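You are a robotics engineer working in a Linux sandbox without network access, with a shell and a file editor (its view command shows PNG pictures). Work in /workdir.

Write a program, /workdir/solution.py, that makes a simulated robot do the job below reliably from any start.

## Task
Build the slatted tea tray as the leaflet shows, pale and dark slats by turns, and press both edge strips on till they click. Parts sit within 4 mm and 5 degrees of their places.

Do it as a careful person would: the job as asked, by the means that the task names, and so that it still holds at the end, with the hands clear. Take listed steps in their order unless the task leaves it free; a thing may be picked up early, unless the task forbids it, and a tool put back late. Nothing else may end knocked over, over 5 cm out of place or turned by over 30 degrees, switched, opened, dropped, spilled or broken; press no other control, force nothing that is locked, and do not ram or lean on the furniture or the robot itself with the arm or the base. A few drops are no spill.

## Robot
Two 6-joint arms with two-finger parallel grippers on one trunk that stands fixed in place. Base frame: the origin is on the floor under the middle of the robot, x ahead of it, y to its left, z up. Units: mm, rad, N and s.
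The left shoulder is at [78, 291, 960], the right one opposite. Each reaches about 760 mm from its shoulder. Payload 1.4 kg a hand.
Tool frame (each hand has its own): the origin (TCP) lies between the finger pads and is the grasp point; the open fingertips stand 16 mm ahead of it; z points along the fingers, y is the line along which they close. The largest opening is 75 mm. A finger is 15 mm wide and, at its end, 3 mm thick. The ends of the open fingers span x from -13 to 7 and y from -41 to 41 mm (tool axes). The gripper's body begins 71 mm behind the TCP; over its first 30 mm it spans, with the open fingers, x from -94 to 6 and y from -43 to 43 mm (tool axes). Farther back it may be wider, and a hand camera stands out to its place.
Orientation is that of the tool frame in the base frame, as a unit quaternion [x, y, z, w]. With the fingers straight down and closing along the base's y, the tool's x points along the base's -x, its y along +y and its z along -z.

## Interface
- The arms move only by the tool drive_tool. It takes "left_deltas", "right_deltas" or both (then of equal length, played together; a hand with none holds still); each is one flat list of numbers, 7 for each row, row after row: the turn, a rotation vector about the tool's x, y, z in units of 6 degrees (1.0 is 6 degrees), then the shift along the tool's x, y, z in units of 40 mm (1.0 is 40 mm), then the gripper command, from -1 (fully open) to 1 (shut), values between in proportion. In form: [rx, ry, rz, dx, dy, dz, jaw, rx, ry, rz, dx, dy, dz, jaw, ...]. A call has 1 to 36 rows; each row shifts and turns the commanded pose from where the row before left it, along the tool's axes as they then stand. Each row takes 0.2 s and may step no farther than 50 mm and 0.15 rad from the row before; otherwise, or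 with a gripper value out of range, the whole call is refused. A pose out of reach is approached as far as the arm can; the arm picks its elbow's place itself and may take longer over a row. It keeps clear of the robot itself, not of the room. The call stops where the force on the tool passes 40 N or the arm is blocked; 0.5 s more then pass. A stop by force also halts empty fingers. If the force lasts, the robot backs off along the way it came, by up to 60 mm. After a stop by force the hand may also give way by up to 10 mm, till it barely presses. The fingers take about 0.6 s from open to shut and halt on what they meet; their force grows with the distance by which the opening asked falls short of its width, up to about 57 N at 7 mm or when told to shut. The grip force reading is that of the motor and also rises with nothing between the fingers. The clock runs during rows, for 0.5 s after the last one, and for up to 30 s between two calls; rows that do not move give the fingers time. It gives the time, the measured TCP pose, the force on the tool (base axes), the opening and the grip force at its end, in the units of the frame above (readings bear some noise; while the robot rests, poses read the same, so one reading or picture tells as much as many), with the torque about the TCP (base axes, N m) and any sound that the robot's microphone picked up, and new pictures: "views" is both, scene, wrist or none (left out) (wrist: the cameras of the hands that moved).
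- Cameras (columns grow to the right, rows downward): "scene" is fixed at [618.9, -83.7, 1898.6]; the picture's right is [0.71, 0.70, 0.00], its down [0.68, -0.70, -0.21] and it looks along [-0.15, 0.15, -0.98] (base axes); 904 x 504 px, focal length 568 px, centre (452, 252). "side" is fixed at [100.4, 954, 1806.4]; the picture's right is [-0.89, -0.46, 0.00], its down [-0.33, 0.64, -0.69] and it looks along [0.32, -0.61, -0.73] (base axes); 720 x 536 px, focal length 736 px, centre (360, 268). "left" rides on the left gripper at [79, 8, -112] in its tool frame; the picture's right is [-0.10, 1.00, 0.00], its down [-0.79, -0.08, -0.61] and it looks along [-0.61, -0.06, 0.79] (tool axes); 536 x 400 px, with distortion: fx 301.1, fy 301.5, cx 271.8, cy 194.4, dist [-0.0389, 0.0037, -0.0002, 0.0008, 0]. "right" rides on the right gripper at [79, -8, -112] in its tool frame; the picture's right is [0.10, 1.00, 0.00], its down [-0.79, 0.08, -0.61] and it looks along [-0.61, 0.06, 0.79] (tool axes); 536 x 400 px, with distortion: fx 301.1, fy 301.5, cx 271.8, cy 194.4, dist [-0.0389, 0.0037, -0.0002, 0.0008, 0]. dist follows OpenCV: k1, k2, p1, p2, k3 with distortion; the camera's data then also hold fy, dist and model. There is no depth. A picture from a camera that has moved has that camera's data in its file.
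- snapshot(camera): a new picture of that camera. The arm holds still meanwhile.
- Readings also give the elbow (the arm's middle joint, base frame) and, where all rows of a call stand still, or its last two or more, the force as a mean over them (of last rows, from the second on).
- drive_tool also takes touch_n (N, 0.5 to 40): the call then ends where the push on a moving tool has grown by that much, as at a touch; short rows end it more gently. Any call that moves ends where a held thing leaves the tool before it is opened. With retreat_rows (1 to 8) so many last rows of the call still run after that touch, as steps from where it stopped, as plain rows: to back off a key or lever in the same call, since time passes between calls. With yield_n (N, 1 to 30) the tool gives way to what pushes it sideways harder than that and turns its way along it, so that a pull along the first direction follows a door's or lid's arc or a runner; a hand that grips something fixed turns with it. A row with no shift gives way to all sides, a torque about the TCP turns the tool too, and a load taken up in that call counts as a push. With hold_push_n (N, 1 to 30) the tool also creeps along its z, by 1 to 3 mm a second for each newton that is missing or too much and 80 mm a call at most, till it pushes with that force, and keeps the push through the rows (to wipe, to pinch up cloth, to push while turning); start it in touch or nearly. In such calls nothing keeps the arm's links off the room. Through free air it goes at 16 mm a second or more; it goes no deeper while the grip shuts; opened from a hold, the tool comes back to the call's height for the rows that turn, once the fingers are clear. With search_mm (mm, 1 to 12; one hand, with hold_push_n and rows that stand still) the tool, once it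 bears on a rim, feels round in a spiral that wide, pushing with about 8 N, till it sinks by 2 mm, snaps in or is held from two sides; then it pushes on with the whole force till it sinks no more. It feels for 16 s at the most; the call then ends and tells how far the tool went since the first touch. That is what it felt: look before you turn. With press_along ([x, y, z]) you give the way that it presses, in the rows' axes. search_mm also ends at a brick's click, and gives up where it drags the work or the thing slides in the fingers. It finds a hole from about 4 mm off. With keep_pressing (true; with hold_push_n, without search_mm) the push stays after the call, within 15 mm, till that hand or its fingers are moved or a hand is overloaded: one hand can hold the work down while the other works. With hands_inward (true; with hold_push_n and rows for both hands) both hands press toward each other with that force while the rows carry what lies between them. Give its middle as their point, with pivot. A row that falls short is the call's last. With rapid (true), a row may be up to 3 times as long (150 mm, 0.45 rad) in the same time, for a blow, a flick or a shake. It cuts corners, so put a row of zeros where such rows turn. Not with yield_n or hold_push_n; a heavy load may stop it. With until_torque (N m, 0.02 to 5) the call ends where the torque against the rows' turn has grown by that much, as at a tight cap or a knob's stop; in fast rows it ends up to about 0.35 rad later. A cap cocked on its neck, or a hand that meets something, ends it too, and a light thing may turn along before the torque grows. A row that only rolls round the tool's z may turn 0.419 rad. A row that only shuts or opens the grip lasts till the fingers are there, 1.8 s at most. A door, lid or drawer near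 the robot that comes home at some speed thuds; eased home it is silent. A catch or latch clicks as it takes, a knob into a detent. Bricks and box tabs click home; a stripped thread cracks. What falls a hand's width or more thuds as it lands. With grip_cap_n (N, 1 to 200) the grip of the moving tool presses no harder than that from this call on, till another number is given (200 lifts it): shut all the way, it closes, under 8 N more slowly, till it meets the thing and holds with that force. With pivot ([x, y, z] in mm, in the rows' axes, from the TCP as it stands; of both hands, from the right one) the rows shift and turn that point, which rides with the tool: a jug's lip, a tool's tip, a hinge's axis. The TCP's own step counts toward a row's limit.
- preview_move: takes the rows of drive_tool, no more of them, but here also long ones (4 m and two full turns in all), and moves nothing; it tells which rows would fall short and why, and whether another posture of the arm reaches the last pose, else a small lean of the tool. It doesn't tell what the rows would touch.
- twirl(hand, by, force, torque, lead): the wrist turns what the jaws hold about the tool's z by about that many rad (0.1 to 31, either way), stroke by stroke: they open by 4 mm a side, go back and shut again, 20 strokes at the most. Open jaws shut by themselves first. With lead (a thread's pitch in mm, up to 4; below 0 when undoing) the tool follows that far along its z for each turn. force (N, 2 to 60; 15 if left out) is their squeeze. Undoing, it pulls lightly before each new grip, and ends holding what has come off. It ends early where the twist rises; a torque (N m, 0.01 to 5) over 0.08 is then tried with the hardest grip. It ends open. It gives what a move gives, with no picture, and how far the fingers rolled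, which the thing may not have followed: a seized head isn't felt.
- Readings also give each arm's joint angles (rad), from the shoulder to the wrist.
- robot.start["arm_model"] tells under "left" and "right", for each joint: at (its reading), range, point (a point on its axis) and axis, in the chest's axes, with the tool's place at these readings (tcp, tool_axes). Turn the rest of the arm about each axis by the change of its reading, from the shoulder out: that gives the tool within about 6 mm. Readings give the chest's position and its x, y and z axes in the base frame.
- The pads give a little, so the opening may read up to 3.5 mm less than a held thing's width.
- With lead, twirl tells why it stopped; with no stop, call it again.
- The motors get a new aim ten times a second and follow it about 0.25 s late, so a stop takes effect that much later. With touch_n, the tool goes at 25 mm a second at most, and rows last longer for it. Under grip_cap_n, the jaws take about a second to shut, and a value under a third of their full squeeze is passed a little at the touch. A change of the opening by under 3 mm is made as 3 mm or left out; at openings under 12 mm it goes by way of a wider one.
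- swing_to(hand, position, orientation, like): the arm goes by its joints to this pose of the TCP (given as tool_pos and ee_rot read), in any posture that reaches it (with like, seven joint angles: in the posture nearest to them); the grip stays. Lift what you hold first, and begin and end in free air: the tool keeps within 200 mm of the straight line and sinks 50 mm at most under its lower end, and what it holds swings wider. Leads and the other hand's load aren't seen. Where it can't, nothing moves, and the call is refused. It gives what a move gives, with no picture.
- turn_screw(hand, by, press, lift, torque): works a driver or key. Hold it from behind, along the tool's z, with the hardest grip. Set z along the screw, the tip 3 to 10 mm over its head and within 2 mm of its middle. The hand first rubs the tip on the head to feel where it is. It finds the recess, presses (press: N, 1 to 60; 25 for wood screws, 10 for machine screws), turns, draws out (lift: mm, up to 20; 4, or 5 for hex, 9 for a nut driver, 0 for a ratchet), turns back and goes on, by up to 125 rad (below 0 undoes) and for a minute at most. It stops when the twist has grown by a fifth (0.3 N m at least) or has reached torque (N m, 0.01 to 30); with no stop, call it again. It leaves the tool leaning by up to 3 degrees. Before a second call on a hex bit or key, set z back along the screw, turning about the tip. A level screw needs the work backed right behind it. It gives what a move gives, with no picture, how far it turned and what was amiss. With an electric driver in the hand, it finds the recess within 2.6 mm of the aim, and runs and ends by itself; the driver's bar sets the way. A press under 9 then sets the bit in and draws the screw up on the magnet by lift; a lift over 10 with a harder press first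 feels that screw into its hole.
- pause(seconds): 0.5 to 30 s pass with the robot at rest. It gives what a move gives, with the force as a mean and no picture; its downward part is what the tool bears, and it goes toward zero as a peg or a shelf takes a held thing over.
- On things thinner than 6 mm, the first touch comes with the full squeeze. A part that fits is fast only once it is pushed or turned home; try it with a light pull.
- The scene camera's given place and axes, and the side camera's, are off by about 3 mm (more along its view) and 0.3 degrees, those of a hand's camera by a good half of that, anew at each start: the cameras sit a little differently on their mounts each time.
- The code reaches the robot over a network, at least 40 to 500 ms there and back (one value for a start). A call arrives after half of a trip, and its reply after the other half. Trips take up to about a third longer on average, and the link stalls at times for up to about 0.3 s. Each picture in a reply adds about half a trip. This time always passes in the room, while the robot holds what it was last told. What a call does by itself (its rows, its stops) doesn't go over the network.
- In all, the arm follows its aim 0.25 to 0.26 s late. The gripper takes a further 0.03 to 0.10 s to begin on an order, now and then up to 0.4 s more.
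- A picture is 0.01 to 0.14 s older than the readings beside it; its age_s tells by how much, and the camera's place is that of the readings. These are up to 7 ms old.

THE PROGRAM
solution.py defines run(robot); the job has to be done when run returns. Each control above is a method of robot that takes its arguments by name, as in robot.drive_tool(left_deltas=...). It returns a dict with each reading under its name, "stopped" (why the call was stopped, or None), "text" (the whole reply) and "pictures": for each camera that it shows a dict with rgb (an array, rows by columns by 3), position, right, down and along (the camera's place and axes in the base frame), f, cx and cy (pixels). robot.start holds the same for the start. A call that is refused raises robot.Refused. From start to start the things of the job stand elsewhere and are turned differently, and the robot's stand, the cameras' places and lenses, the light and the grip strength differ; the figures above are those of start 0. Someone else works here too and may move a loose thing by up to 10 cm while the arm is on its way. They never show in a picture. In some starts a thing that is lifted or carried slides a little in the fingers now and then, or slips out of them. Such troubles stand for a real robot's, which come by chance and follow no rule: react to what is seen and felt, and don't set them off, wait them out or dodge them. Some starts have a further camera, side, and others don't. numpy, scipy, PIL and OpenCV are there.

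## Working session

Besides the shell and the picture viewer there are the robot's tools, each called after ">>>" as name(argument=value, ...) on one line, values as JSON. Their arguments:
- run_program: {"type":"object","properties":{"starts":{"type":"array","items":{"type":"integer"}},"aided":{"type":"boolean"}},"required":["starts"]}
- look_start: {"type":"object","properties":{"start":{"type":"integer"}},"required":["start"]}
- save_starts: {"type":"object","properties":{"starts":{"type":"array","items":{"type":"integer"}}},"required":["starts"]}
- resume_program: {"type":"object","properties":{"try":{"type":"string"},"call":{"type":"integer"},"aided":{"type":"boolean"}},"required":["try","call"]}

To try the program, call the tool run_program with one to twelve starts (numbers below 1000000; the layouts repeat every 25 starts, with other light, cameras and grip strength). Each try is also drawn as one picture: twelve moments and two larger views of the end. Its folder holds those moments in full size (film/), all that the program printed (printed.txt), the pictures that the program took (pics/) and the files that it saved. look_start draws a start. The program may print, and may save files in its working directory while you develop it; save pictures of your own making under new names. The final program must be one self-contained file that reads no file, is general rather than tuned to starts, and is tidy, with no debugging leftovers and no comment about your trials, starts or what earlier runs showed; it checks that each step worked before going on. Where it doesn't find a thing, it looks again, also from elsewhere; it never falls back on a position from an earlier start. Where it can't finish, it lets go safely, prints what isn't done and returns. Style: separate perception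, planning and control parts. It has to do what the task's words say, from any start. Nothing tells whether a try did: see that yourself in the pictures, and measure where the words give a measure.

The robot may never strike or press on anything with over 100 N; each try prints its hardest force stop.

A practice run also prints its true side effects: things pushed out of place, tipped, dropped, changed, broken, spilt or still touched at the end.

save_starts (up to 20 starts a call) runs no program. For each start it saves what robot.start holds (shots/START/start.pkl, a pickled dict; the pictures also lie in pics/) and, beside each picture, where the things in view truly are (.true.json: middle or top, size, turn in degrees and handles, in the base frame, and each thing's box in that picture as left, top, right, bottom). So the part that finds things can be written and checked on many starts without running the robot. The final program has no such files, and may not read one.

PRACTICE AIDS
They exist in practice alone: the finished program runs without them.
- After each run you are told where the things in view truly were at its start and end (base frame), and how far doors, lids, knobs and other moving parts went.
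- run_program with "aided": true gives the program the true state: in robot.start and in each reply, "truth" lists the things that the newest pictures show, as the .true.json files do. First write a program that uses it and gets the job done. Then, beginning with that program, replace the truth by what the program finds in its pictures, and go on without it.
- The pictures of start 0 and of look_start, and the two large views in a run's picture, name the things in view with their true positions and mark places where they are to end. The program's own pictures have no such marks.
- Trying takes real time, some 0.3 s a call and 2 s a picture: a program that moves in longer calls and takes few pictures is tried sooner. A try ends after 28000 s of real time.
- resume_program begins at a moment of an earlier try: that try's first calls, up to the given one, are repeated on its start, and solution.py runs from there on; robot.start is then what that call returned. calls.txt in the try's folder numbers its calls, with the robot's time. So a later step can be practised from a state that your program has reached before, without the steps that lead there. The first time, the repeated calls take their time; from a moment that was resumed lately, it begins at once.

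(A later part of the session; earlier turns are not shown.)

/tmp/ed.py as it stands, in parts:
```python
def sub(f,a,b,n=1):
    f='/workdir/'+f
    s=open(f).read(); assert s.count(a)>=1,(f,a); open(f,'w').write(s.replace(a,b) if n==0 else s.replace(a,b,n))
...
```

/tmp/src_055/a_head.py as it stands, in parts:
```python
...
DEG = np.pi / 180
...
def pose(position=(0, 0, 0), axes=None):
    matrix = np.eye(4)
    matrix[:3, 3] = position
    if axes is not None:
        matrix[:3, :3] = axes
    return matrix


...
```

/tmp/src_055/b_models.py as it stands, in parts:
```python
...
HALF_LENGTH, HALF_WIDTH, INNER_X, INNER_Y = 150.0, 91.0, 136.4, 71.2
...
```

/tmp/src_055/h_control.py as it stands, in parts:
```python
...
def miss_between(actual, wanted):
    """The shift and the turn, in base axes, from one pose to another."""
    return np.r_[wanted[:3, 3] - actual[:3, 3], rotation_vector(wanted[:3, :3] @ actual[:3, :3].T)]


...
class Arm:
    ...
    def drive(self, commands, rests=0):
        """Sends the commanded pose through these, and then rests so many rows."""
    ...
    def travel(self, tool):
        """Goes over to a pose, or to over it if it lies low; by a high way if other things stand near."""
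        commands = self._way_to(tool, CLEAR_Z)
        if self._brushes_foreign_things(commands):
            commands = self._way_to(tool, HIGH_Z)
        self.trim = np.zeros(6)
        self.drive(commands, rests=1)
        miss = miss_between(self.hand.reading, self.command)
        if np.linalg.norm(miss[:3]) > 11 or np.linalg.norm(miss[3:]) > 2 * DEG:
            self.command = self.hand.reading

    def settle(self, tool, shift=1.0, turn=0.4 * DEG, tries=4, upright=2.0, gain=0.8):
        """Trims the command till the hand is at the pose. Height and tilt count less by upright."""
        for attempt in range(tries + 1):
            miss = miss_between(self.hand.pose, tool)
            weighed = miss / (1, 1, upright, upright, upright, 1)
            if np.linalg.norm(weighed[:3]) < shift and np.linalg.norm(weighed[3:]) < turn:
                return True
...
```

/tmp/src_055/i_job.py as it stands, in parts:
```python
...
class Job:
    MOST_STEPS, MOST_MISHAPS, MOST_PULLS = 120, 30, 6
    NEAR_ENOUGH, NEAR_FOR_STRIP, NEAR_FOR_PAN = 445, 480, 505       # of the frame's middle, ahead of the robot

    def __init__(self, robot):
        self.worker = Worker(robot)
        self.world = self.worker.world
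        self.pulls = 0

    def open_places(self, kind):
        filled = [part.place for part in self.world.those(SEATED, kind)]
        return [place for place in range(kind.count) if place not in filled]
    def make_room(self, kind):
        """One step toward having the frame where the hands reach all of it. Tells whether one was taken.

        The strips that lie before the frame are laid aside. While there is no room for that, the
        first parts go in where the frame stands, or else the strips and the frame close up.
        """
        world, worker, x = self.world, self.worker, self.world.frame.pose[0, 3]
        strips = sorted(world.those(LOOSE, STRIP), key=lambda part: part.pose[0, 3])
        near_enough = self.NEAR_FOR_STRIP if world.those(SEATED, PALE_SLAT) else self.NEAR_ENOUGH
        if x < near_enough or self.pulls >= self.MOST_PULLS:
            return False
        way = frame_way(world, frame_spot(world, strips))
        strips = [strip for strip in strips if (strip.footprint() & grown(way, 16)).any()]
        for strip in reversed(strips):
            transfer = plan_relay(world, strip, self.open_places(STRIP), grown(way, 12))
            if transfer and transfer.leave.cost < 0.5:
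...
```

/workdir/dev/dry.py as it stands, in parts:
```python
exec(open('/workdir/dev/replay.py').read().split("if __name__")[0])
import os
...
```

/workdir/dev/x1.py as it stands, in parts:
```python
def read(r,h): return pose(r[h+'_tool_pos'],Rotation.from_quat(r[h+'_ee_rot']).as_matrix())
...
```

```bash
cd /workdir; cat src/g_plan.py
```

```text
# ======================================================================================
# Planning: grasps, free spots and pushes
# ======================================================================================

HALF_TURN = flat_pose(0, 0, 0, np.pi)
CLEAR_Z = TABLE_Z + PEG_Z + 16      # over the kit's parts
HIGH_Z = TABLE_Z + 195              # over other things on the table
CEILING_Z = TABLE_Z + 235           # up to which the wrist can keep the fingers pointing down
NEAREST_X = 418.0                   # to which the frame's middle is drawn
FAR = 1e3


def clearance(world, tool, opening, ignore=()):
    """The least distance from a hand, coming straight down to a pose, to the things round it."""
    points = transform(tool, hand_points(opening))
    if world.foreign[cells_of(points)].any():
        return -FAR
    least = transform(tool, BODY_POINTS)[:, 2].min() - TABLE_Z
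    points = np.vstack([points + rise * UP for rise in (4, 25, 50)])
    points = points[points[:, 2] < CLEAR_Z]
    for part in world.known():
        if part not in ignore and part.state != HELD and len(points):
            local = transform(inverse(part.pose), points)
            local = local[part.shape.bounds.depth(local) < 10]
            least = min(least, part.shape.depth(local).min()) if len(local) else least
    return least


def shortfall(value, enough, least):
    """A cost that grows from 0 where there is enough to 1 at the least, and is infinite below."""
    return np.inf if value < least else max(0.0, (enough - value) / (enough - least)) ** 2


@dataclass(frozen=True)
class Grasp:
    """The fingers across a part, so far from its middle toward the hand's camera."""

    hand: Hand
    kind: Kind
    offset: float
    pitch: float

    @property
    def tool(self):
        """The tool's pose in the part's frame."""
        height = self.kind.tips_z + 16 * np.cos(self.pitch) + 7 * abs(np.sin(self.pitch))
        return pose((-self.offset - 12 * np.sin(self.pitch), 0, height), hand_axes(0, self.pitch))

    @property
    def cost(self):
        return ((self.pitch - 12 * DEG) / (22 * DEG)) ** 2 + 0.6 * (self.offset / self.kind.grip_range) ** 2


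@dataclass
class Stance:
    """A grasp at one pose of a part, with the opening that fits there."""

    grasp: Grasp
    where: np.ndarray
    opening: float
    cost: float

    @property
    def tool(self):
        return self.where @ self.grasp.tool

    @property
    def at_full_stretch(self):
        hand = self.grasp.hand
        return hand.room(self.tool) < 13 and hand.kinematics.polar(self.tool)[1] > 500


def usual_grasps(world, kind):
    return [Grasp(hand, kind, share * kind.grip_range, pitch) for hand in world.hands
            for share in (-0.5, 0, 0.33, 0.66, 1) for pitch in np.arange(5 * DEG, kind.most_pitch + 0.01, 5 * DEG)]


def awkward_grasps(world, kind):
    """Grasps that will do to bring a part nearer: also by its end, and with the hand leaning far."""
    end = kind.grip_range if kind is PAN else min(kind.size[0] / 2 - 12, 90)
    return [Grasp(hand, kind, share * end, pitch * DEG) for hand in world.hands
            for share in (-1, -0.6, -0.3, 0, 0.3, 0.6, 0.8, 1) for pitch in (5, 15, 25, 32, 38, 43, 47)]


def stance(world, part, grasp, where, gaps, least_room, rise=0.0):
    """The better of the two ways round to have this grasp on the part at a pose, or None."""
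    options = []
    for turned in (where, where @ HALF_TURN):
        tool = turned @ grasp.tool
        if grasp.hand.kinematics.solve(tool)[1] < -25:
            continue
        room = grasp.hand.room(tool)
        room = min(room, grasp.hand.room(shifted(tool, rise * UP))) if rise and room >= least_room else room
        for gap in gaps if room >= least_room else ():
            opening = grasp.kind.grip_width + 2 * gap
            clear = clearance(world, tool, opening, [part])
            cost = 2 * shortfall(room, 22, least_room) + shortfall(clear, 5, 1) + 0.08 * (gaps[0] - gap)
            options.append(Stance(grasp, turned, opening, cost))
            if clear > 5:
                break
    return min((option for option in options if option.cost < np.inf), key=lambda option: option.cost, default=None)


def taking(world, part, grasp, where=None):
    return stance(world, part, grasp, part.pose if where is None else where, (9, 6, 4), 9)


def setting(world, part, grasp, where, rise=0.0):
    return stance(world, part, grasp, where, (4,), 8, rise)


def place_pose(world, kind, place):
    return world.frame.pose @ kind.places[place]


def seating(world, part, grasp, place):
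    rise = max(part.kind.entry_z, WALL_Z) + 5 - part.kind.places[place][2, 3]
    return setting(world, part, grasp, place_pose(world, part.kind, place), rise)


@dataclass
class Transfer:
    """One hand takes a part and sets it down: in a place of the frame, or on the table."""

    part: Part
    take: Stance
    leave: Stance
    place: int = None

    @property
    def cost(self):
        return self.take.cost + self.leave.cost + self.take.grasp.cost


def cheapest(options):
    return min(options, key=lambda option: option.cost, default=None)


def plan_direct(world, kind, places):
    """The easiest way to bring a loose part of this kind straight into one of these places."""
    parts, options = world.those(LOOSE, kind), []
    for grasp in usual_grasps(world, kind) if parts else ():
        takes = [(part, take) for part in parts for take in [taking(world, part, grasp)] if take]
        for place in places if takes else ():
            leave = seating(world, parts[0], grasp, place)
            options += [Transfer(part, take, leave, place) for part, take in takes if leave]
    return cheapest(options)


def plan_take(world, part):
    """The easiest way to take a part where it lies."""
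    takes = (taking(world, part, grasp) for grasp in usual_grasps(world, part.kind))
    return min(filter(None, takes), key=lambda take: take.cost + take.grasp.cost, default=None)


def plan_move(world, part, where):
    """The easiest way to lay a part at a pose on the table."""
    takes = (taking(world, part, grasp) for grasp in usual_grasps(world, part.kind) + awkward_grasps(world, part.kind))
    pairs = [(take, setting(world, part, take.grasp, where)) for take in takes if take]
    return cheapest([Transfer(part, take, leave) for take, leave in pairs if leave])


def free_spots(world, part, margin, reserved=False):
    """Poses on the table where the part would lie this far from all else, and from reserved cells."""
    free = np.minimum(world.free_distance([part], reserved) - margin, world.edge_distance - 12)
    spots = GRID[::6, ::6].reshape(-1, 2)
    spine = np.linspace(-0.5, 0.5, 13) * (part.kind.size[0] - part.kind.size[1])
    for yaw in np.arange(0, np.pi, 15 * DEG):
        line = spots[:, None] + np.outer(spine, (np.cos(yaw), np.sin(yaw)))
        for x, y in spots[free[cells_of(line)].min(axis=1) > part.kind.size[1] / 2]:
            yield flat_pose(x, y, TABLE_Z, yaw)


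def edge_risk(world, where):
    """A cost for a part whose middle lies so near the table's edge that it could fall off if it slipped."""
    return 4 * shortfall(max(world.edge_distance[cells_of(where[:3, 3])], 0), 70, 0)


def plan_inward(world, hand):
    """A shift just over the table that takes a hand's load away from the table's edge, as far as there is room."""
    part, free = hand.load, world.free_distance()

    def is_free(shift):
        tool = shifted(hand.pose, shift)
        return (free[part.footprint(shifted(part.pose, shift))].min() > 10 and hand.room(tool) > 9
                and clearance(world, tool, hand.opening) > 3)

    shifts = [np.zeros(3)]
    for heading in np.arange(0, 2 * np.pi, 45 * DEG) if edge_risk(world, part.pose) > 0.2 else ():
        shifts += itertools.takewhile(is_free, np.outer((10, 20, 30, 40, 50), (np.cos(heading), np.sin(heading), 0)))
    return min(shifts, key=lambda shift: edge_risk(world, shifted(part.pose, shift)) + np.linalg.norm(shift) / 200)


def plan_put_down(world, hand, next_grasp=None):
    """The nearest free spot where a hand can lay its load as it holds it, and a further grasp reaches it."""
    part = hand.load

    def effort(where):
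        radius, turn = np.linalg.norm(where[:2, 3] - hand.kinematics.base), wrap(yaw_of(where) - yaw_of(part.pose))
        way = np.linalg.norm((where - part.pose)[:2, 3])
        return ((radius - 450) / 90) ** 2 + turn ** 2 + way / 200 + edge_risk(world, where)

    for margin, room, clear in ((48, 12, 4), (14, 12, 4), (6, 5, 0)):
        spots = [where @ turn for where in free_spots(world, part, margin) for turn in (np.eye(4), HALF_TURN)]
        for where in sorted(spots, key=effort)[:600]:
            tool = hand.laying(where)
            if hand.room(tool) <= room or clearance(world, tool, part.kind.grip_width + 12) <= clear:
                continue
            again = next_grasp and taking(world, part, next_grasp, where)
            if not next_grasp or again and again.cost < 0.5:
                return where
    return None


def plan_relay(world, part, places, reserved=False):
    """A way to lay a part where a hand can take it on to one of the places."""
    takes = [take for grasp in awkward_grasps(world, part.kind) for take in [taking(world, part, grasp)] if take]
    takes = sorted(takes, key=lambda take: take.cost + 0.5 * take.grasp.cost)[:3]
    seats = [seating(world, part, grasp, place) for grasp in usual_grasps(world, part.kind) for place in places]
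    best_by_pitch = {}
    for seat in sorted(filter(None, seats), key=lambda seat: seat.cost + seat.grasp.cost):
        best_by_pitch.setdefault(seat.grasp.pitch, seat)
    seats = list(best_by_pitch.values())
    if not takes or not seats:
        return None

    def awkwardness(where):
        total = np.linalg.norm((where - part.pose)[:2, 3]) / 400 + edge_risk(world, where)
        for grasp in (takes[0].grasp, seats[0].grasp):
            out = where[:2, 3] - grasp.hand.kinematics.base
            total += ((np.linalg.norm(out) - 450) / 90) ** 2 + 0.3 * np.sin(yaw_of(where) - np.arctan2(*out[::-1])) ** 2
        return total

    options = []
    for where in sorted(free_spots(world, part, 22, reserved), key=awkwardness)[:400]:
        again = ((taking(world, part, seat.grasp, where), seat) for seat in seats)
        onward = min((Transfer(part, take, seat).cost for take, seat in again if take), default=None)
        for take in takes if onward is not None else ():
            leave = setting(world, part, take.grasp, where)
            if leave:
                options.append((leave.cost + onward + take.cost + 0.02 * len(options), Transfer(part, take, leave)))
                break
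        if len(options) >= 20:
            break
    return min(options, key=lambda option: option[0])[1] if options else None


class Fitting:
    """The way of a held part into a place, told by how far its two bearing points lie from theirs.

    Such offsets are two rows of along, across and up. The end under the hand's camera goes in
    first, well clear of the wall before it, and is then drawn up to that wall to let in the other.
    """

    TILT, STEP, CAUGHT = np.array([0.0, 8.5]), 9.0, 4.0
    SEARCH = (0, 0, 1.2, -1.2, 2.4, -2.4)       # across, after so many landings that missed

    def __init__(self, world, part, place, where):
        self.world, self.part, self.kind, self.place = world, part, part.kind, place
        self.local = part.kind.places[place]
        if where[:3, 0] @ self.pose[:3, 0] < 0:
            self.local = self.local @ HALF_TURN
        self.entry = self.kind.entry_z - self.local[2, 3]

    @property
    def pose(self):
        return self.world.frame.pose @ self.local

    def offsets(self):
        points = np.outer(SIDES, (self.kind.bearing, 0, 0))
        return transform(inverse(self.pose) @ self.part.pose, points) - points

    def heights(self):
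        return self.offsets()[:, 2]

    def tool(self, offsets):
        """The pose of the tool that has the part at these offsets."""
        _, across, up = (offsets[1] - offsets[0]) / (2 * self.kind.bearing)
        return self.pose @ pose(offsets.mean(axis=0), rotation((0, -up, across))) @ inverse(self.part.node.local)

    def hover(self, rise=5.0):
        """The offsets at which the part is lined up, clear of walls and pegs."""
        height = max(self.kind.entry_z, WALL_Z) + rise - self.local[2, 3]
        return np.c_[np.full(2, self.kind.end_room), np.zeros(2), height + self.TILT]

    def inside(self):
        return self.heights() < self.entry - self.CAUGHT

    def next_landing(self, misses):
        """The offsets from which the next landing starts, those it aims at, and which ends are in doubt.

        As the wrist trails a tilt, a second end that keeps missing is aimed ever deeper.
        """
        heights, inside, room = self.heights(), self.inside(), self.kind.end_room
        if inside.all():
            along, doubtful = 0.0, np.ones(2, bool)
            start, goal = np.full(2, heights.max() + 3), np.full(2, max(heights.max() - 14, self.kind.rest_z - 7))
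        elif inside.any():
            along, doubtful = -room if inside[0] else room, ~inside
            deeper = doubtful * 2 * self.kind.bearing * min(misses, 3) * 0.6 * DEG
            start, goal = self.entry + np.where(inside, -self.STEP - 1, 4), self.entry - self.STEP - deeper
        else:
            along, doubtful = room, np.ones(2, bool)
            start, goal = self.entry + 3 + self.TILT, self.entry - self.STEP + self.TILT
        flat = np.c_[np.full(2, along), self.SEARCH[misses] * doubtful]
        return np.c_[flat, start], np.c_[flat, goal], doubtful

    def sweep(self, goal, doubtful, misses):
        """Offsets that wipe the doubtful ends to and fro across their openings, or round them for pegs.

        After every other miss both ends go, as the one that seems in may have sunk beside its opening.
        """
        doubtful = doubtful | (misses % 2 == 1)
        phases = np.linspace(0, 4 * np.pi, 17)[1:]
        sizes = np.interp(phases, (0, 1.5, 6, 4 * np.pi), (3, 6.5, 6, 0))
        wipes = np.c_[sizes * np.cos(phases) * (self.kind.end_room == 0) * 0.7, sizes * np.sin(phases), 0 * phases]
        return [goal + np.outer(doubtful, wipe) for wipe in wipes]

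    def still_to_go(self):
        return self.heights().max() - self.kind.rest_z

    def is_down(self):
        return self.still_to_go() < self.kind.leeway

    def is_in(self):
        return self.is_down() and (np.abs(self.offsets()[:, :2]) < (7, 3.5)).all()


def front_spot(world, strip):
    """The pose nearest the robot at which a strip can lie before the frame, leaving finger room."""
    free = np.minimum(world.free_distance([strip]) - 14, world.edge_distance - 9)
    spine = np.c_[np.zeros(19), np.linspace(-130, 130, 19)]
    sideways = sorted(np.arange(-60, 61, 10), key=abs)
    for x, shift in itertools.product(np.arange(GRID[0, 0, 0], strip.pose[0, 3] - 8, 2.0), sideways):
        y = world.frame.pose[1, 3] + shift
        if free[cells_of(spine + (x, y))].min() > STRIP.size[1] / 2:
            return flat_pose(x, y, TABLE_Z, 90 * DEG)
    return None


def frame_spot(world, ignore=()):
    """The pose nearest the robot to which the frame can be drawn, square to it, leaving finger room."""
    frame, options = world.frame, []
    yaw = yaw_of(frame.pose) + wrap(90 * DEG - yaw_of(frame.pose), np.pi)
    wanted = {STRIP: 26, BEARER: 22}
    gaps = [(distance_inside(~part.footprint()), wanted.get(part.kind, 8), 3 if part.kind is STRIP else 1)
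            for part in world.those(LOOSE) if part is not frame and part not in ignore]
    gaps += [(world.edge_distance, 10, 3), (distance_inside(~world.foreign), 10, 3)]
    body = np.array([*itertools.product(np.linspace(-1, 1, 31), np.linspace(-1, 1, 19), [0])]) * FRAME.size / 2
    x, y = frame.pose[:2, 3]
    for nearer, aside in itertools.product(np.arange(0, max(x - NEAREST_X, 1), 4), np.arange(-40, 41, 5)):
        way = [flat_pose(x - share * nearer, y + share * aside, TABLE_Z, yaw) for share in (0.5, 1)]
        cells = cells_of([transform(where, body) for where in way])
        lacks = [(max(0, gap - distance[cells].min()), gap, weight) for distance, gap, weight in gaps]
        crowding = sum(weight * lack + FAR * (lack > gap) for lack, gap, weight in lacks)
        off_centre = 0.1 * abs(y + aside) + 0.4 * max(0, abs(y + aside - 50) - 80)
        options.append((0.15 * abs(aside) + off_centre + 1.5 * crowding - nearer, way[-1]))
    return min(options, key=lambda option: option[0])[1]


def frame_way(world, goal):
    """The cells over which the frame passes on its way to a goal."""
    return fill_hull(np.vstack([transform(where, FRAME.shape.bounds.corners) for where in (world.frame.pose, goal)]))


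@dataclass
class Pull:
    """A grip on a wall of the frame, in the frame's axes, and the pose to which it draws the frame."""

    hand: Hand
    grip: np.ndarray
    wall: float
    opening: float
    goal: np.ndarray
    cost: float


def plan_pull(world, goal):
    """The best way to draw the frame toward a goal: by a long wall, or end by end once slats are in it."""
    now, holds, options = world.frame.pose, [], []
    for side, along in () if world.those(SEATED, PALE_SLAT) else itertools.product(SIDES, (-30, 0, 30)):
        hold = flat_pose(along, side * (INNER_Y + HALF_WIDTH) / 2, WALL_Z - 1)
        holds.append((hold, HALF_WIDTH - INNER_Y, 10, goal, (along / 30) ** 2))
    for end in SIDES:
        hold, pivot = flat_pose(end * (INNER_X + HALF_LENGTH) / 2, 0, WALL_Z + 2, 90 * DEG), pose((-end * 110, 0, 0))
        way = (inverse(now) @ goal @ hold)[1, 3]
        swung = now @ pivot @ flat_pose(0, 0, 0, end * np.clip(way, -60, 60) / 253) @ inverse(pivot)
        holds.append((hold, HALF_LENGTH - INNER_X, 4, swung, 30 - abs(way) / 10))
    for (hold, wall, gap, where, cost), hand in itertools.product(holds, world.hands):
        for turn, pitch in itertools.product((0, np.pi), (10, 18, 25, 32)):
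            grip, opening = hold @ pose(axes=hand_axes(turn, pitch * DEG)), wall + 2 * gap
            room = min(hand.room(now @ grip), hand.room(where @ grip))
            if room > 4 and clearance(world, now @ grip, opening, [world.frame]) > 2:
                total = cost + 2 * shortfall(room, 22, 4) + (pitch / 30) ** 2
                options.append(Pull(hand, grip, wall, opening, where, total))
    return cheapest(options)


def fingertips_at(point, axes):
    return pose(point - axes @ TIP, axes)


@dataclass
class Push:
    """The shut fingertips go down at one pose and then along the table by a shift."""

    hand: Hand
    tool: np.ndarray
    shift: np.ndarray
    cost: float


def plan_hook(world, part):
    """A push that brings a part which lies beyond any grasp nearer: from behind it, or else on its end.

    At full stretch the fingertips may land on the part's far edge, as pressing down carries them past it.
    """
    hand = min(world.hands, key=lambda hand: np.linalg.norm(part.pose[:2, 3] - hand.kinematics.base))
    out = np.r_[part.pose[:2, 3] - hand.kinematics.base, 0]
    along, across = (part.pose[:3, k] * np.sign(part.pose[:3, k] @ out) for k in (0, 1))
    length, width = part.kind.size[:2] / 2
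    radius, out = np.linalg.norm(out), unit(out)
    slant = along @ out
    spots = ((0, np.clip(radius - 460, 50, 130), 6 * slant ** 2), (0.35, 80, 1.5), (0.75, 60, 2))
    pushes = [(-share * length * along + (width + behind) * across, -unit(across + out), reach, cost + extra)
              for behind, extra in ((11, 0), (7, 0.6), (4, 1.5), (1, 3), (-2, 4.5)) for share, reach, cost in spots]
    pushes += [(end * (length + 14) * along - 2 * across, -unit(end * along + 0.6 * across), 55, 9 + end * slant)
               for end in SIDES]
    on_table, options = world.edge_distance > 30, []
    pushes = [push for push in pushes if on_table[cells_of(part.pose[:3, 3] + push[1] * push[2])]]
    for (offset, way, reach, cost), lean, spin in itertools.product(pushes, range(10, 62, 3), (-85, 85)):
        point = part.pose[:3, 3] + offset + 4.5 * UP
        heading = np.arctan2(*(point[:2] - hand.kinematics.base)[::-1])
        tool = fingertips_at(point, hand_axes(heading, lean * DEG) @ rotation((0, 0, spin * DEG)))
        if hand.kinematics.solve(tool)[1] < -25 or way @ tool[:3, 0] < -0.5:
            continue
        room = hand.room(tool)
        cost += shortfall(room, 14, 4) + 0.5 * shortfall(room, 30, 4) + (lean / 40) ** 2
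        if cost < np.inf:
            clear = min(clearance(world, shifted(tool, share * reach * way), 0, [part]) for share in (0, 0.5))
            options.append(Push(hand, tool, reach * way, cost + shortfall(clear, 5, 0)))
    return cheapest([option for option in options if option.cost < np.inf])


def plan_press(world, point):
    """The hand and pose whose shut fingertips press most squarely on a point."""
    options = []
    for hand, yaw, pitch in itertools.product(world.hands, range(-60, 61, 30), range(8, 41, 4)):
        heading = np.arctan2(*(point[:2] - hand.kinematics.base)[::-1])
        axes = hand_axes(heading, pitch * DEG) @ rotation((0, 0, yaw * DEG))
        tool = fingertips_at(point, axes)
        cost = shortfall(hand.room(tool), 25, 6) + (pitch / 20) ** 2 + (yaw / 90) ** 2
        options.append(Push(hand, tool, -UP, cost))
    return cheapest([option for option in options if option.cost < np.inf])


class Handover:
    """One hand holds a strip on end, and the other takes it from its underside."""

    SPOT, PITCH = np.array([400.0, 0.0, TABLE_Z + 250]), -15 * DEG

    def __init__(self, giver, taker):
        self.give, self.receive = Grasp(giver, STRIP, 25, self.PITCH), Grasp(taker, STRIP, -25, self.PITCH)
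        on_end = pose(self.SPOT, hand_axes(-giver.side * 90 * DEG, 90 * DEG) @ DOWN)
        underside = on_end @ pose((0, 0, STRIP.size[2]), rotation((np.pi, 0, 0)))
        self.offered = on_end @ self.give.tool
        self.accepted = underside @ self.receive.tool @ pose((0, 0, 10))

    def level_pose(self, hand):
        """A pose beside the spot, with the strip level and high enough to be swung on end."""
        return pose(self.SPOT + (0, hand.side * 40, -30), hand_axes(-hand.side * 90 * DEG, self.PITCH))


def park_pose(hand):
    return hand.kinematics.from_polar(hand.side * 62 * DEG, 250, 990, 0, 5 * DEG)


def watch_pose(hand, point, distance=275.0):
    """A pose from which the hand's camera looks at a point from the hand's own side."""
    bearing = -hand.side * 58 * DEG
    position = point[:2] - distance * np.array([np.cos(bearing), np.sin(bearing)])
    return pose(np.r_[position, TABLE_Z + 190], hand_axes(bearing, 28 * DEG))


def lookout_poses(world, hand):
    """Poses from which a hand's camera surveys its half of the table."""
    y = world.frame.pose[1, 3] if world.frame.state != LOST else 0.0
    lookouts = ((390, 130, 200, 30, 10), (420, 230, 150, 85, 15), (500, 270, 200, 0, 25))
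    return [pose((x, y + hand.side * aside, TABLE_Z + height), hand_axes(-hand.side * yaw * DEG, pitch * DEG))
            for x, aside, height, yaw, pitch in lookouts]
```

```bash
cd /workdir; cat src/a_head.py; grep -n "pull_frame\|SURVEY\|hook\|carry_out" runs/056_start189/trace.txt | cut -c1-230
```

```text
"""Builds the slatted tea tray with two arms.

Parts of this file: geometry, the kit's and the robot's models, perception, planning, control
and the job itself. Lengths are in mm and poses are 4 x 4 matrices in the base frame.
"""
import functools
import itertools
from dataclasses import dataclass

import cv2
import numpy as np
from scipy.spatial import ConvexHull
from scipy.spatial.transform import Rotation

# ======================================================================================
# Geometry
# ======================================================================================

DEG = np.pi / 180
UP = np.array([0.0, 0.0, 1.0])


def rotation(vector):
    return cv2.Rodrigues(np.asarray(vector, float))[0]


def rotation_vector(matrix):
    return Rotation.from_matrix(matrix).as_rotvec()


def pose(position=(0, 0, 0), axes=None):
    matrix = np.eye(4)
    matrix[:3, 3] = position
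    if axes is not None:
        matrix[:3, :3] = axes
    return matrix


def flat_pose(x, y, z, yaw=0.0):
    return pose((x, y, z), rotation((0, 0, yaw)))


def inverse(matrix):
    return pose(-matrix[:3, :3].T @ matrix[:3, 3], matrix[:3, :3].T)


def transform(matrix, points):
    return np.asarray(points) @ matrix[:3, :3].T + matrix[:3, 3]


def step_pose(step):
    """The pose for six numbers: a shift and a rotation vector."""
    return pose(step[:3], rotation(step[3:]))


def step_between(start, end):
    """The shift and rotation vector from one pose to another, in the first one's axes."""
    relative = inverse(start) @ end
    return np.r_[relative[:3, 3], rotation_vector(relative[:3, :3])]


def shifted(matrix, shift):
    return pose(matrix[:3, 3] + shift, matrix[:3, :3])


def blend(start, end, share):
    return start @ step_pose(step_between(start, end) * share)


def yaw_of(matrix):
    return np.arctan2(matrix[1, 0], matrix[0, 0])


def wrap(angle, period=2 * np.pi):
    return (angle + period / 2) % period - period / 2


def unit(vectors):
    return vectors / np.maximum(np.linalg.norm(vectors, axis=-1, keepdims=True), 1e-9)


def spread(shift, turn_deg):
    """Six standard deviations, from those of the shift and of the turn."""
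    return np.r_[np.ones(3) * shift, np.ones(3) * turn_deg * DEG]


class Solid:
    """A convex piece of one material."""

    def __init__(self, corners, material):
        self.corners = np.asarray(corners, float)
        self.material = material
        self.hull = ConvexHull(self.corners)
        self.planes = np.unique(np.round(self.hull.equations, 5) + 0.0, axis=0)

    def depth(self, points):
        """Roughly how far the points lie outside; below zero inside."""
        return (points @ self.planes[:, :3].T + self.planes[:, 3]).max(axis=-1)

    def edges(self):
        """Each edge's two ends and the normals of its two faces."""
        normals = self.hull.equations[:, :3]
        for face, corners in enumerate(self.hull.simplices):
            for k, other in enumerate(self.hull.neighbors[face]):
                if face < other and normals[face] @ normals[other] < 0.999:
                    start, end = self.corners[np.delete(corners, k)]
                    yield start, end, normals[face], normals[other]

    def hit(self, origin, rays):
        """Where rays from one origin enter (inf for a miss), and the normal there."""
        slope = rays @ self.planes[:, :3].T
        slope[np.abs(slope) < 1e-9] = 1e-9
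        reach = -(self.planes[:, :3] @ origin + self.planes[:, 3]) / slope
        entries = np.where(slope < 0, reach, -np.inf)
        face, entry = entries.argmax(axis=1), entries.max(axis=1)
        leave = np.where(slope > 0, reach, np.inf).min(axis=1)
        return np.where((entry < leave) & (entry > 0), entry, np.inf), self.planes[face, :3]


def box(xs, ys, zs, material):
    return Solid(list(itertools.product(xs, ys, zs)), material)


def ring(x, y, z, radius, count):
    angles = (np.arange(count) + 0.5) * 2 * np.pi / count
    return np.c_[x + radius * np.cos(angles), y + radius * np.sin(angles), np.full(count, z)]


class Shape:
    """A union of solids, with points along its edges that can be sought in pictures."""

    def __init__(self, solids, spacing=None):
        self.solids = solids
        corners = np.vstack([solid.corners for solid in solids])
        self.low, self.high = corners.min(axis=0), corners.max(axis=0)
        self.bounds = box(*zip(self.low - 0.1, self.high + 0.1), None)
        self.points = np.zeros((0, 3))
        if spacing:
            self._sample_edges(spacing)

    def _sample_edges(self, spacing):
        found = []
        for solid in self.solids:
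            for start, end, first, second in solid.edges():
                length = np.linalg.norm(end - start)
                if length < 1.0:
                    continue
                count = int(np.ceil(length / spacing))
                along = (end - start) / length
                points = start + np.outer((np.arange(count) + 0.5) / count, end - start)
                bare = np.ones(count, bool)
                for normal, other in ((first, second), (second, first)):
                    probes = points + 0.1 * (normal - unit(other - normal * (other @ normal)))
                    for neighbour in self.solids:
                        if neighbour is not solid and neighbour.material == solid.material:
                            bare &= neighbour.depth(probes) > 0
                found += [np.r_[point, along * length / count, first, second] for point in points[bare]]
        found = np.array(found)
        self.points, self.tangents, self.first_faces, self.second_faces = np.split(found, 4, axis=1)

    def depth(self, points):
        return np.min([solid.depth(points) for solid in self.solids], axis=0)
4:  11.2 #3   SURVEY frame(577.2 6.4 740.0|-83.3) drip pan(536.1 384.4 740.0|4.2) edge strip(405.5 15.5 740.0|-89.4) edge strip(356.4 22.1 740.0|-89.9) bearer(471.6 209.7 740.0|6.9) bearer(494.3 271.9 740.0|4.8) pale slat(352.0 -2
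20:  68.8 #19  carry_out edge strip(404.9 17.1 740.0|-89.5) left off0 p15 open48 ->(328.0 436.0 740.0|90.0) plNone c0.0/0.0
41: 110.3 #41  pull_frame (487.7 8.1 740.0|-90.0)
55: 137.9 #56  carry_out drip pan(536.3 388.5 740.0|3.9) left off0 p25 open28 ->(490.4 6.1 752.0|-90.3) pl0 c0.0/0.1
89: 191.7 #96  carry_out edge strip(356.1 22.4 740.0|-90.2) left off0 p5 open48 ->(508.0 346.0 740.0|15.0) plNone c0.1/0.0
113: 229.1 #119    SURVEY frame(479.2 7.7 740.0|-89.8) seated edge strip(326.0 434.6 740.0|89.9) edge strip(354.2 21.4 740.0|-89.8) bearer(472.0 211.0 740.0|6.7) bearer(494.6 273.5 740.0|4.9) pale slat(350.4 -250.5 740.0|82.4) pal
114: 229.1 #119  carry_out bearer(472.0 211.0 740.0|6.7) left off0 p10 open30 ->(439.2 7.5 775.5|-89.8) pl0 c0.0/0.0
164: 317.5 #168  carry_out bearer(494.6 273.8 740.0|4.8) left off56 p30 open30 ->(520.4 8.2 775.6|-90.0) pl1 c0.0/0.4
221: 409.4 #223  carry_out pale slat(350.5 -251.1 740.0|82.1) right off0 p10 open42 ->(480.9 -102.7 788.5|0.0) pl3 c0.0/0.0
255: 461.2 #261  carry_out pale slat(459.6 -242.8 740.0|-88.8) right off0 p10 open42 ->(480.3 -29.1 788.5|0.1) pl2 c0.0/0.0
294: 522.8 #299  carry_out pale slat(411.6 -270.2 740.0|-91.9) right off0 p25 open42 ->(480.4 44.4 788.4|0.1) pl1 c0.0/0.0
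328: 581.8 #334  carry_out pale slat(520.0 -251.5 740.0|-90.0) right off0 p15 open42 ->(346.0 -212.0 740.0|-60.0) plNone c0.0/0.0
349: 614.9 #352  carry_out pale slat(346.5 -211.3 740.0|-60.0) left off13 p25 open42 ->(480.7 118.6 788.4|-0.0) pl0 c0.0/0.0
384: 675.5 #389  carry_out dark slat(565.6 -262.4 740.0|-90.3) right off0 p15 open42 ->(480.7 -66.4 788.6|0.0) pl2 c0.0/0.1
416: 728.8 #421  hook dark slat(616.0 -272.9 740.0|85.5) push right [ 634.5 -274.9  759.8] [-82.3   1.4  15.9] by [-96.9   1.5  -0. ] c0.3
430: 766.0 #434    SURVEY frame(480.3 7.3 740.2|-89.9) seated edge strip(328.3 433.0 740.0|90.7) edge strip(355.5 21.8 739.9|-89.8) seated seated seated seated seated seated dark slat(528.7 -267.7 740.0|80.3) seated dark slat(774.
431: 766.0 #434  carry_out dark slat(528.7 -267.7 740.0|80.3) right off0 p15 open42 ->(480.3 7.4 788.5|0.1) pl1 c0.0/0.0
460: 816.8 #466  carry_out dark slat(774.2 -194.0 740.0|7.4) right off46 p47 open42 ->(454.0 220.0 740.0|15.0) plNone c0.0/0.0
483: 859.4 #487  carry_out dark slat(450.6 221.2 740.0|15.5) left off0 p10 open42 ->(480.8 81.6 788.5|-0.1) pl0 c0.0/0.0
513: 918.4 #517  carry_out edge strip(328.2 432.8 740.0|90.6) left off0 p10 open48 ->(404.4 7.5 800.9|-90.0) pl0 c0.0/0.0
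566:1005.9 #573  hook edge strip(355.2 21.9 739.9|-89.9) push left [350.4 186.9 760.2] [ 63.7   0.9 -10. ] by [-28.2 -47.2   0. ] c8.4
579:1039.8 #586    SURVEY frame(480.7 7.8 740.3|-89.9) seated seated edge strip(353.6 -5.7 740.0|-87.1) seated seated seated seated seated seated seated seated seated
581:1039.8 #586  hook edge strip(353.6 -5.7 740.0|-87.1) push right [ 357.3 -170.7  760.3] [-61.4   0.9  10. ] by [-30.6  45.7  -0. ] c8.4
593:1073.9 #598    SURVEY frame(480.7 7.9 740.3|-89.9) seated seated edge strip(349.2 19.9 740.0|-90.1) seated seated seated seated seated seated seated seated seated
595:1073.9 #598  hook edge strip(349.2 19.9 740.0|-90.1) push left [345.  185.  760.3] [ 63.    0.9 -10. ] by [-28.4 -47.1   0. ] c8.4
607:1105.3 #610    SURVEY frame(481.0 7.6 740.3|-89.9) seated seated edge strip(347.9 -8.0 740.0|-87.4) seated seated seated seated seated seated seated seated seated
609:1105.3 #610  hook edge strip(347.9 -8.0 740.0|-87.4) push right [337.  153.4 760.3] [-26.4   0.9  10. ] by [-26.1 -48.4  -0. ] c9.7
625:1150.6 #627    SURVEY frame(481.3 7.4 740.3|-90.1) seated seated edge strip(347.6 -17.2 740.0|-86.7) seated seated seated seated seated seated seated seated seated
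627:1150.6 #627  hook edge strip(347.6 -17.2 740.0|-86.7) push right [334.8 144.1 760.3] [143.2   0.9 -10. ] by [-25.6 -48.7   0. ] c9.7
640:1190.0 #643    SURVEY frame(481.7 7.4 740.3|-90.4) seated seated edge strip(345.4 -47.9 740.0|-82.5) seated seated seated seated seated seated seated seated seated
641:1190.0 #643  carry_out edge strip(345.4 -47.9 740.0|-82.5) left off27 p15 open48 ->(328.0 -14.0 740.0|-90.0) plNone c0.2/0.0
668:1231.3 #670  carry_out edge strip(331.1 -15.0 740.0|-90.0) right off0 p15 open48 ->(454.0 -194.0 740.0|0.0) plNone c0.0/0.0
693:1279.6 #695  pull_frame (421.0 7.9 740.0|-90.0)
707:1302.3 #708  carry_out edge strip(454.8 -192.6 740.0|0.3) right off-27 p5 open48 ->(328.0 -158.0 740.0|90.0) plNone c0.0/0.0
731:1333.8 #728  carry_out edge strip(328.5 -157.8 740.0|90.2) left off40 p30 open48 ->(534.4 19.0 800.6|-78.0) pl1 c0.0/0.0
807:1460.8 #802    SURVEY frame(460.8 2.8 740.0|-78.1) seated seated seated seated seated seated seated seated seated seated seated seated
838:1510.0 #831    SURVEY frame(460.6 3.1 740.0|-77.9) seated seated seated seated seated seated seated seated seated seated seated seated
866:1553.4 #856     SURVEY frame(460.4 3.2 740.0|-77.8) seated seated seated seated seated seated seated seated seated seated seated seated
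907:1656.5 #895    SURVEY frame(460.6 3.0 740.0|-77.9) seated seated seated seated seated seated seated seated seated seated seated seated
```

```bash
cd /workdir; cat > /tmp/press_stat.py <<'EOF'
import re,glob,numpy as np
rows=[]
for f in sorted(glob.glob('runs/04[3-9]*/trace.txt')+glob.glob('runs/05*/trace.txt')):
    L=open(f).read().split('\n')
    idx=[i for i,l in enumerate(L) if 'press_strip' in l]
    for i in idx:
        m=re.search(r'strip\((\S+) (\S+) (\S+)\|(\S+)\)',L[i]); x,y,z,yaw=map(float,m.groups())
        ok=None; lag=0; hand=''
        for l in L[i+1:i+40]:
            m=re.search(r' \. ([lr]) \[(.*?)\] e \[(.*?)\] \[(.*?)\] F \[(.*?)\] o0',l)
            if m: lag=max(lag,float(m.group(3).split()[2])); hand=m.group(1); 
            if 'HEARD' in l and 'snap' in l: ok=True;break
            if 'MISHAP' in l: ok=False;break
        rows.append((x,y,ok,lag,hand,f.split('/')[1]))
rows=[r for r in rows if r[0]>450]
for lo,hi in ((450,495),(495,505),(505,515),(515,525),(525,535),(535,545),(545,600)):
    s=[r for r in rows if lo<=r[0]<hi]
    print(lo,hi,len(s),sum(r[2]==True for r in s),'lag ok',np.round(np.percentile([r[3] for r in s if r[2]] or [0],(10,50,90))))
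for r in rows:
    if r[0]>520 or not r[2]: print(r)
EOF
python3 /tmp/press_stat.py; grep -c "pull_frame" runs/05[4-6]*/trace.txt | tr '\n' ' '
```

```text
450 495 0 0 lag ok [0. 0. 0.]
495 505 47 41 lag ok [62. 74. 84.]
505 515 42 17 lag ok [68. 75. 84.]
515 525 2 2 lag ok [69. 72. 75.]
525 535 1 0 lag ok [0. 0. 0.]
535 545 5 2 lag ok [76. 82. 87.]
545 600 0 0 lag ok [0. 0. 0.]
(535.6, 99.7, True, 74.4, 'l', '044_start145')
(505.2, 60.0, False, 102.8, 'l', '050_start148')
(505.7, 60.2, False, 88.5, 'l', '050_start148')
(505.5, 60.7, False, 128.4, 'l', '050_start148')
(505.3, 60.9, False, 96.2, 'l', '050_start148')
(505.2, 60.9, False, 90.8, 'l', '050_start148')
(505.3, 60.9, False, 97.9, 'l', '050_start148')
(505.3, 60.9, False, 87.7, 'l', '050_start148')
(505.3, 60.7, False, 89.9, 'l', '050_start148')
(505.3, 60.7, False, 87.5, 'l', '050_start148')
(505.4, 60.6, False, 87.5, 'l', '050_start148')
(505.6, 60.6, False, 89.6, 'l', '050_start148')
(510.5, 77.5, False, 95.2, 'l', '050_start2')
(510.5, 78.5, False, 89.0, 'l', '050_start2')
(510.3, 78.3, False, 89.1, 'l', '050_start2')
(510.3, 78.3, False, 86.8, 'l', '050_start2')
(510.4, 78.2, False, 88.6, 'l', '050_start2')
(510.4, 78.2, False, 87.2, 'l', '050_start2')
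(510.5, 78.1, False, 87.6, 'l', '050_start2')
(510.7, 78.0, False, 87.9, 'l', '050_start2')
(510.8, 77.9, False, 87.6, 'l', '050_start2')
(510.9, 77.8, False, 87.4, 'l', '050_start2')
(511.1, 77.8, False, 88.6, 'l', '050_start2')
(511.1, 77.7, False, 87.8, 'l', '050_start2')
(506.2, 15.1, False, 102.3, 'r', '051_start14')
(506.3, 15.0, False, 104.6, 'r', '051_start14')
(502.9, 78.4, False, 91.9, 'l', '051_start2')
(502.8, 79.1, False, 90.9, 'l', '051_start2')
(503.6, 31.5, False, 99.2, 'l', '051_start21')
(503.7, 31.3, False, 99.0, 'l', '051_start21')
(502.2, 16.9, False, 97.6, 'l', '051_start9')
(502.6, 16.8, False, 92.1, 'l', '051_start9')
(524.6, 96.9, True, 68.6, 'l', '054_start170')
(534.8, 19.0, False, 68.9, 'l', '056_start189')
(535.5, 18.5, False, 86.4, 'r', '056_start189')
(535.5, 19.2, False, 59.9, 'r', '056_start189')
(535.0, 18.8, False, 64.7, 'l', '056_start189')
(535.2, 18.7, True, 88.6, 'r', '056_start189')
runs/054_start151/trace.txt:2 runs/054_start155/trace.txt:1 runs/054_start168/trace.txt:1 runs/054_start170/trace.txt:2 runs/054_start174/trace.txt:1 runs/054_start175/trace.txt:1 runs/055_start142/trace.txt:2 runs/055_start155/trace.txt:1 runs/055_start172/trace.txt:2 runs/055_start176/trace.txt:2 runs/055_start177/trace.txt:2 runs/055_start178/trace.txt:1 runs/055_start179/trace.txt:2 runs/055_start180/trace.txt:1 runs/055_start181/trace.txt:2 runs/055_start182/trace.txt:2 runs/056_start183/trace.txt:2 runs/056_start184/trace.txt:2 runs/056_start186/trace.txt:1 runs/056_start187/trace.txt:2 runs/056_start189/trace.txt:2 
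```

```bash
cd /workdir; cat > /tmp/e1.py <<'EOF'
import sys; sys.path.insert(0,'/workdir/dev')
from ed import *
sub('src/h_control.py','''        self.drive(commands, rests=1)
        miss = miss_between(self.hand.reading, self.command)
        if np.linalg.norm(miss[:3]) > 11 or np.linalg.norm(miss[3:]) > 2 * DEG:
            self.command = self.hand.reading
''','''        self.drive(commands, rests=1)
        if self._astray():
            self.drive([], rests=10)
        if self._astray():
            self.command = self.hand.reading

    def _astray(self):
        """Whether a free hand is far from its command: it still swings, or the robot has cut the way short."""
        miss = miss_between(self.hand.reading, self.command)
        return np.linalg.norm(miss[:3]) > 11 or np.linalg.norm(miss[3:]) > 2 * DEG
''')
sub('src/i_job.py','''    NEAR_ENOUGH, NEAR_FOR_STRIP, NEAR_FOR_PAN = 445, 480, 505       # of the frame's middle, ahead of the robot
''','''    NEAR_ENOUGH, NEAR_FOR_STRIP, NEAR_FOR_PAN = 447, 457, 505       # of the frame's middle line, ahead of the robot
''')
sub('src/i_job.py','''        world, worker, x = self.world, self.worker, self.world.frame.pose[0, 3]
''','''        world, worker = self.world, self.worker
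        x = world.frame.pose[0, 3] + HALF_LENGTH * abs(world.frame.pose[0, 0])
''')
EOF
python3 /tmp/e1.py; grep -n "HALF_LENGTH" src/b_models.py | head -3; grep -h -A14 "pull_frame" runs/055_start17[2-9]/trace.txt runs/056*/trace.txt | grep -o "pull_frame.*" | head -30; grep -h "carry_out.*pale slat.*pl[0-3]" runs/05[4-6]*/trace.txt | grep -o "\->.*" | awk '{print $1,$3}' | sed 's/->(//' | sort -n | awk 'NR%8==0'
```

```text
14:HALF_LENGTH, HALF_WIDTH, INNER_X, INNER_Y = 150.0, 91.0, 136.4, 71.2
25:    solids = [box(both_ways(HALF_LENGTH), both_ways(HALF_WIDTH), (FEET_Z, FLOOR_Z), WALNUT)]
28:        solids += [box(both_ways(HALF_LENGTH), (side * INNER_Y, side * HALF_WIDTH), (FLOOR_Z, WALL_Z), WALNUT),
pull_frame (500.4 59.9 740.0|-90.0)
pull_frame (418.0 57.8 740.0|-90.0)
pull_frame (494.0 -7.5 740.0|90.0)
pull_frame (419.7 -6.5 740.0|90.0)
pull_frame (498.9 88.5 740.0|90.0)
pull_frame (418.2 84.4 740.0|90.0)
pull_frame (419.4 97.4 740.0|-90.0)
pull_frame (498.6 128.5 740.0|90.0)
pull_frame (419.2 127.0 740.0|90.0)
pull_frame (501.9 38.4 740.0|90.0)
pull_frame (419.2 43.9 740.0|90.0)
pull_frame (493.9 32.2 740.0|-90.0)
pull_frame (418.5 29.3 740.0|-90.0)
pull_frame (418.9 55.8 740.0|-90.0)
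pull_frame (494.1 33.1 740.0|90.0)
pull_frame (420.2 31.8 740.0|90.0)
pull_frame (487.7 8.1 740.0|-90.0)
pull_frame (421.0 7.9 740.0|-90.0)
421.9 788.4|0.8)
423.1 788.4|1.1)
425.0 788.5|0.7)
426.0 788.4|1.0)
426.6 788.4|0.6)
427.5 788.4|0.6)
429.0 788.4|0.7)
431.4 788.4|0.1)
432.7 788.5|-0.0)
449.3 788.5|-0.3)
```

```bash
cd /workdir; cat dev/noside.py; cat dev/noside.py > dev/x_late.py; echo "Job.NEAR_ENOUGH=512" >> dev/x_late.py; dev/b dev/x_late.py; python3 -c "import ast;ast.parse(open('solution.py').read())"
```

```text
_run2=run
class _NoSide:
    def __init__(s,r):
        s.r=r; s.Refused=r.Refused
        s.start=dict(r.start); s.start['pictures']={k:v for k,v in r.start['pictures'].items() if k!='side'}
    def __getattr__(s,n): return getattr(s.r,n)
def run(robot):
    _run2(_NoSide(robot))
2692 lines
```

>>> run_program(starts=[189,172,176])

```text
start 189: the program ran to its end; ended at 1166 s after 675 calls; force stops 0; side effects: none; picture: runs/057_start189/film.png
truly, at the start (base frame, mm): tea tray frame middle [582.0, 18.0, 775.0], turned 96.0 degrees; drip pan middle [542.0, 400.0, 751.0], turned 4.0 degrees; notched bearer middle [500.0, 285.0, 750.0], turned 5.0 degrees; notched bearer middle [476.0, 222.0, 750.0], turned 7.0 degrees; pale slat middle [353.0, -239.0, 746.0], turned -98.0 degrees; dark slat middle [566.0, -251.0, 746.0], turned -91.0 degrees; pale slat middle [415.0, -258.0, 746.0], turned -92.0 degrees; dark slat middle [617.0, -261.0, 746.0], turned -95.0 degrees; pale slat middle [462.0, -231.0, 746.0], turned -89.0 degrees; dark slat middle [774.0, -185.0, 746.0], turned -173.0 degrees; pale slat middle [522.0, -240.0, 746.0], turned -91.0 degrees; edge strip middle [359.0, 34.0, 746.0], turned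 -90.0 degrees; edge strip middle [408.0, 28.0, 746.0], turned -90.0 degrees
truly, at the end (base frame, mm): tea tray frame middle [446.0, 11.0, 775.0], turned 89.0 degrees; drip pan middle [446.0, 11.0, 763.0], turned -91.0 degrees; notched bearer middle [486.0, 10.0, 786.0], turned -91.0 degrees; notched bearer middle [406.0, 11.0, 786.0], turned -91.0 degrees; pale slat middle [444.0, -100.0, 794.0], turned 179.0 degrees; dark slat middle [444.0, -63.0, 794.0], turned -1.0 degrees; pale slat middle [446.0, 48.0, 794.0], turned 179.0 degrees; dark slat middle [446.0, 11.0, 794.0], turned 179.0 degrees; pale slat middle [445.0, -26.0, 794.0], turned -1.0 degrees; dark slat middle [446.0, 85.0, 794.0], turned 179.0 degrees; pale slat middle [447.0, 121.0, 794.0], turned 179.0 degrees; edge strip middle [522.0, 10.0, 807.0], turned -91.0 degrees; edge strip middle [370.0, 12.0, 807.0], turned -91.0 degrees; short upright middle [457.0, 530.0, 790.0], turned -90.0 degrees; short upright middle [457.0, 590.0, 790.0], turned -90.0 degrees; short upright middle [457.0, 650.0, 790.0], turned -90.0 degrees
The tray is built.
END cpu 111 wall 886 12 seated 2 clicked

start 172: the program ran to its end; ended at 1070 s after 656 calls; force stops 0; side effects: none; picture: runs/057_start172/film.png
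truly, at the start (base frame, mm): tea tray frame middle [572.0, 61.0, 775.0], turned -90.0 degrees; drip pan middle [462.0, 394.0, 751.0], turned 5.0 degrees; notched bearer middle [521.0, 287.0, 750.0], turned -1.0 degrees; notched bearer middle [529.0, 242.0, 750.0], turned 2.0 degrees; pale slat middle [333.0, -220.0, 746.0], turned -97.0 degrees; dark slat middle [554.0, -219.0, 746.0], turned -88.0 degrees; pale slat middle [397.0, -255.0, 746.0], turned -84.0 degrees; dark slat middle [645.0, -155.0, 746.0], turned 140.0 degrees; pale slat middle [454.0, -230.0, 746.0], turned -93.0 degrees; dark slat middle [795.0, -273.0, 746.0], turned 83.0 degrees; pale slat middle [500.0, -255.0, 746.0], turned 87.0 degrees; edge strip middle [337.0, 33.0, 746.0], turned -94.0 degrees; edge strip middle [421.0, 17.0, 746.0], turned -101.0 degrees
truly, at the end (base frame, mm): tea tray frame middle [422.0, 53.0, 775.0], turned -89.0 degrees; drip pan middle [421.0, 53.0, 763.0], turned -89.0 degrees; notched bearer middle [382.0, 52.0, 786.0], turned -89.0 degrees; notched bearer middle [462.0, 53.0, 786.0], turned -89.0 degrees; pale slat middle [423.0, -58.0, 794.0], turned -179.0 degrees; dark slat middle [422.0, -21.0, 794.0], turned 1.0 degrees; pale slat middle [422.0, 15.0, 794.0], turned 1.0 degrees; dark slat middle [422.0, 52.0, 794.0], turned -179.0 degrees; pale slat middle [420.0, 163.0, 794.0], turned -179.0 degrees; dark slat middle [419.0, 127.0, 794.0], turned 1.0 degrees; pale slat middle [421.0, 89.0, 794.0], turned 1.0 degrees; edge strip middle [498.0, 54.0, 807.0], turned -89.0 degrees; edge strip middle [346.0, 51.0, 807.0], turned -89.0 degrees; short upright middle [457.0, 530.0, 790.0], turned -90.0 degrees; short upright middle [457.0, 590.0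, 790.0], turned -90.0 degrees; short upright middle [457.0, 650.0, 790.0], turned -90.0 degrees
The tray is built.
END cpu 112 wall 805 12 seated 2 clicked

start 176: the program ran to its end; ended at 1060 s after 587 calls; force stops 0; side effects: none; picture: runs/057_start176/film.png
truly, at the start (base frame, mm): tea tray frame middle [568.0, 3.0, 775.0], turned -93.0 degrees; drip pan middle [516.0, 352.0, 751.0], turned 2.0 degrees; notched bearer middle [523.0, 226.0, 750.0], turned -4.0 degrees; notched bearer middle [499.0, 182.0, 750.0], turned -1.0 degrees; pale slat middle [346.0, -309.0, 746.0], turned 74.0 degrees; dark slat middle [572.0, -237.0, 746.0], turned -87.0 degrees; pale slat middle [407.0, -288.0, 746.0], turned -89.0 degrees; dark slat middle [645.0, -276.0, 746.0], turned -91.0 degrees; pale slat middle [455.0, -342.0, 746.0], turned 84.0 degrees; dark slat middle [763.0, -256.0, 746.0], turned 98.0 degrees; pale slat middle [512.0, -244.0, 746.0], turned -98.0 degrees; edge strip middle [353.0, -8.0, 746.0], turned -95.0 degrees; edge strip middle [417.0, -2.0, 746.0], turned -89.0 degrees; short upright middle [457.0, 480.0, 790.0], turned -90.0 degrees; short upright middle [457.0, 540.0, 790.0], turned -90.0 degrees; short upright middle [457.0, 600.0, 790.0], turned -90.0 degrees
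truly, at the end (base frame, mm): tea tray frame middle [456.0, -9.0, 775.0], turned -91.0 degrees; drip pan middle [456.0, -9.0, 763.0], turned -91.0 degrees; notched bearer middle [416.0, -8.0, 786.0], turned -91.0 degrees; notched bearer middle [497.0, -10.0, 786.0], turned -91.0 degrees; pale slat middle [455.0, -46.0, 794.0], turned -1.0 degrees; dark slat middle [455.0, -83.0, 794.0], turned 179.0 degrees; pale slat middle [456.0, 28.0, 794.0], turned -1.0 degrees; dark slat middle [456.0, -9.0, 794.0], turned -1.0 degrees; pale slat middle [454.0, -120.0, 794.0], turned -1.0 degrees; dark slat middle [458.0, 65.0, 794.0], turned 179.0 degrees; pale slat middle [457.0, 102.0, 794.0], turned 179.0 degrees; edge strip middle [532.0, -10.0, 807.0], turned -91.0 degrees; edge strip middle [380.0, -8.0, 807.0], turned -91.0 degrees; short upright middle [457.0, 540.0, 790.0], turned -90.0 degrees; short upright middle [457.0, 480.0, 790.0], turned -90.0 degrees; short upright middle [457.0, 600.0, 790.0], turned -90.0 degrees
The tray is built.
END cpu 99 wall 795 12 seated 2 clicked
```

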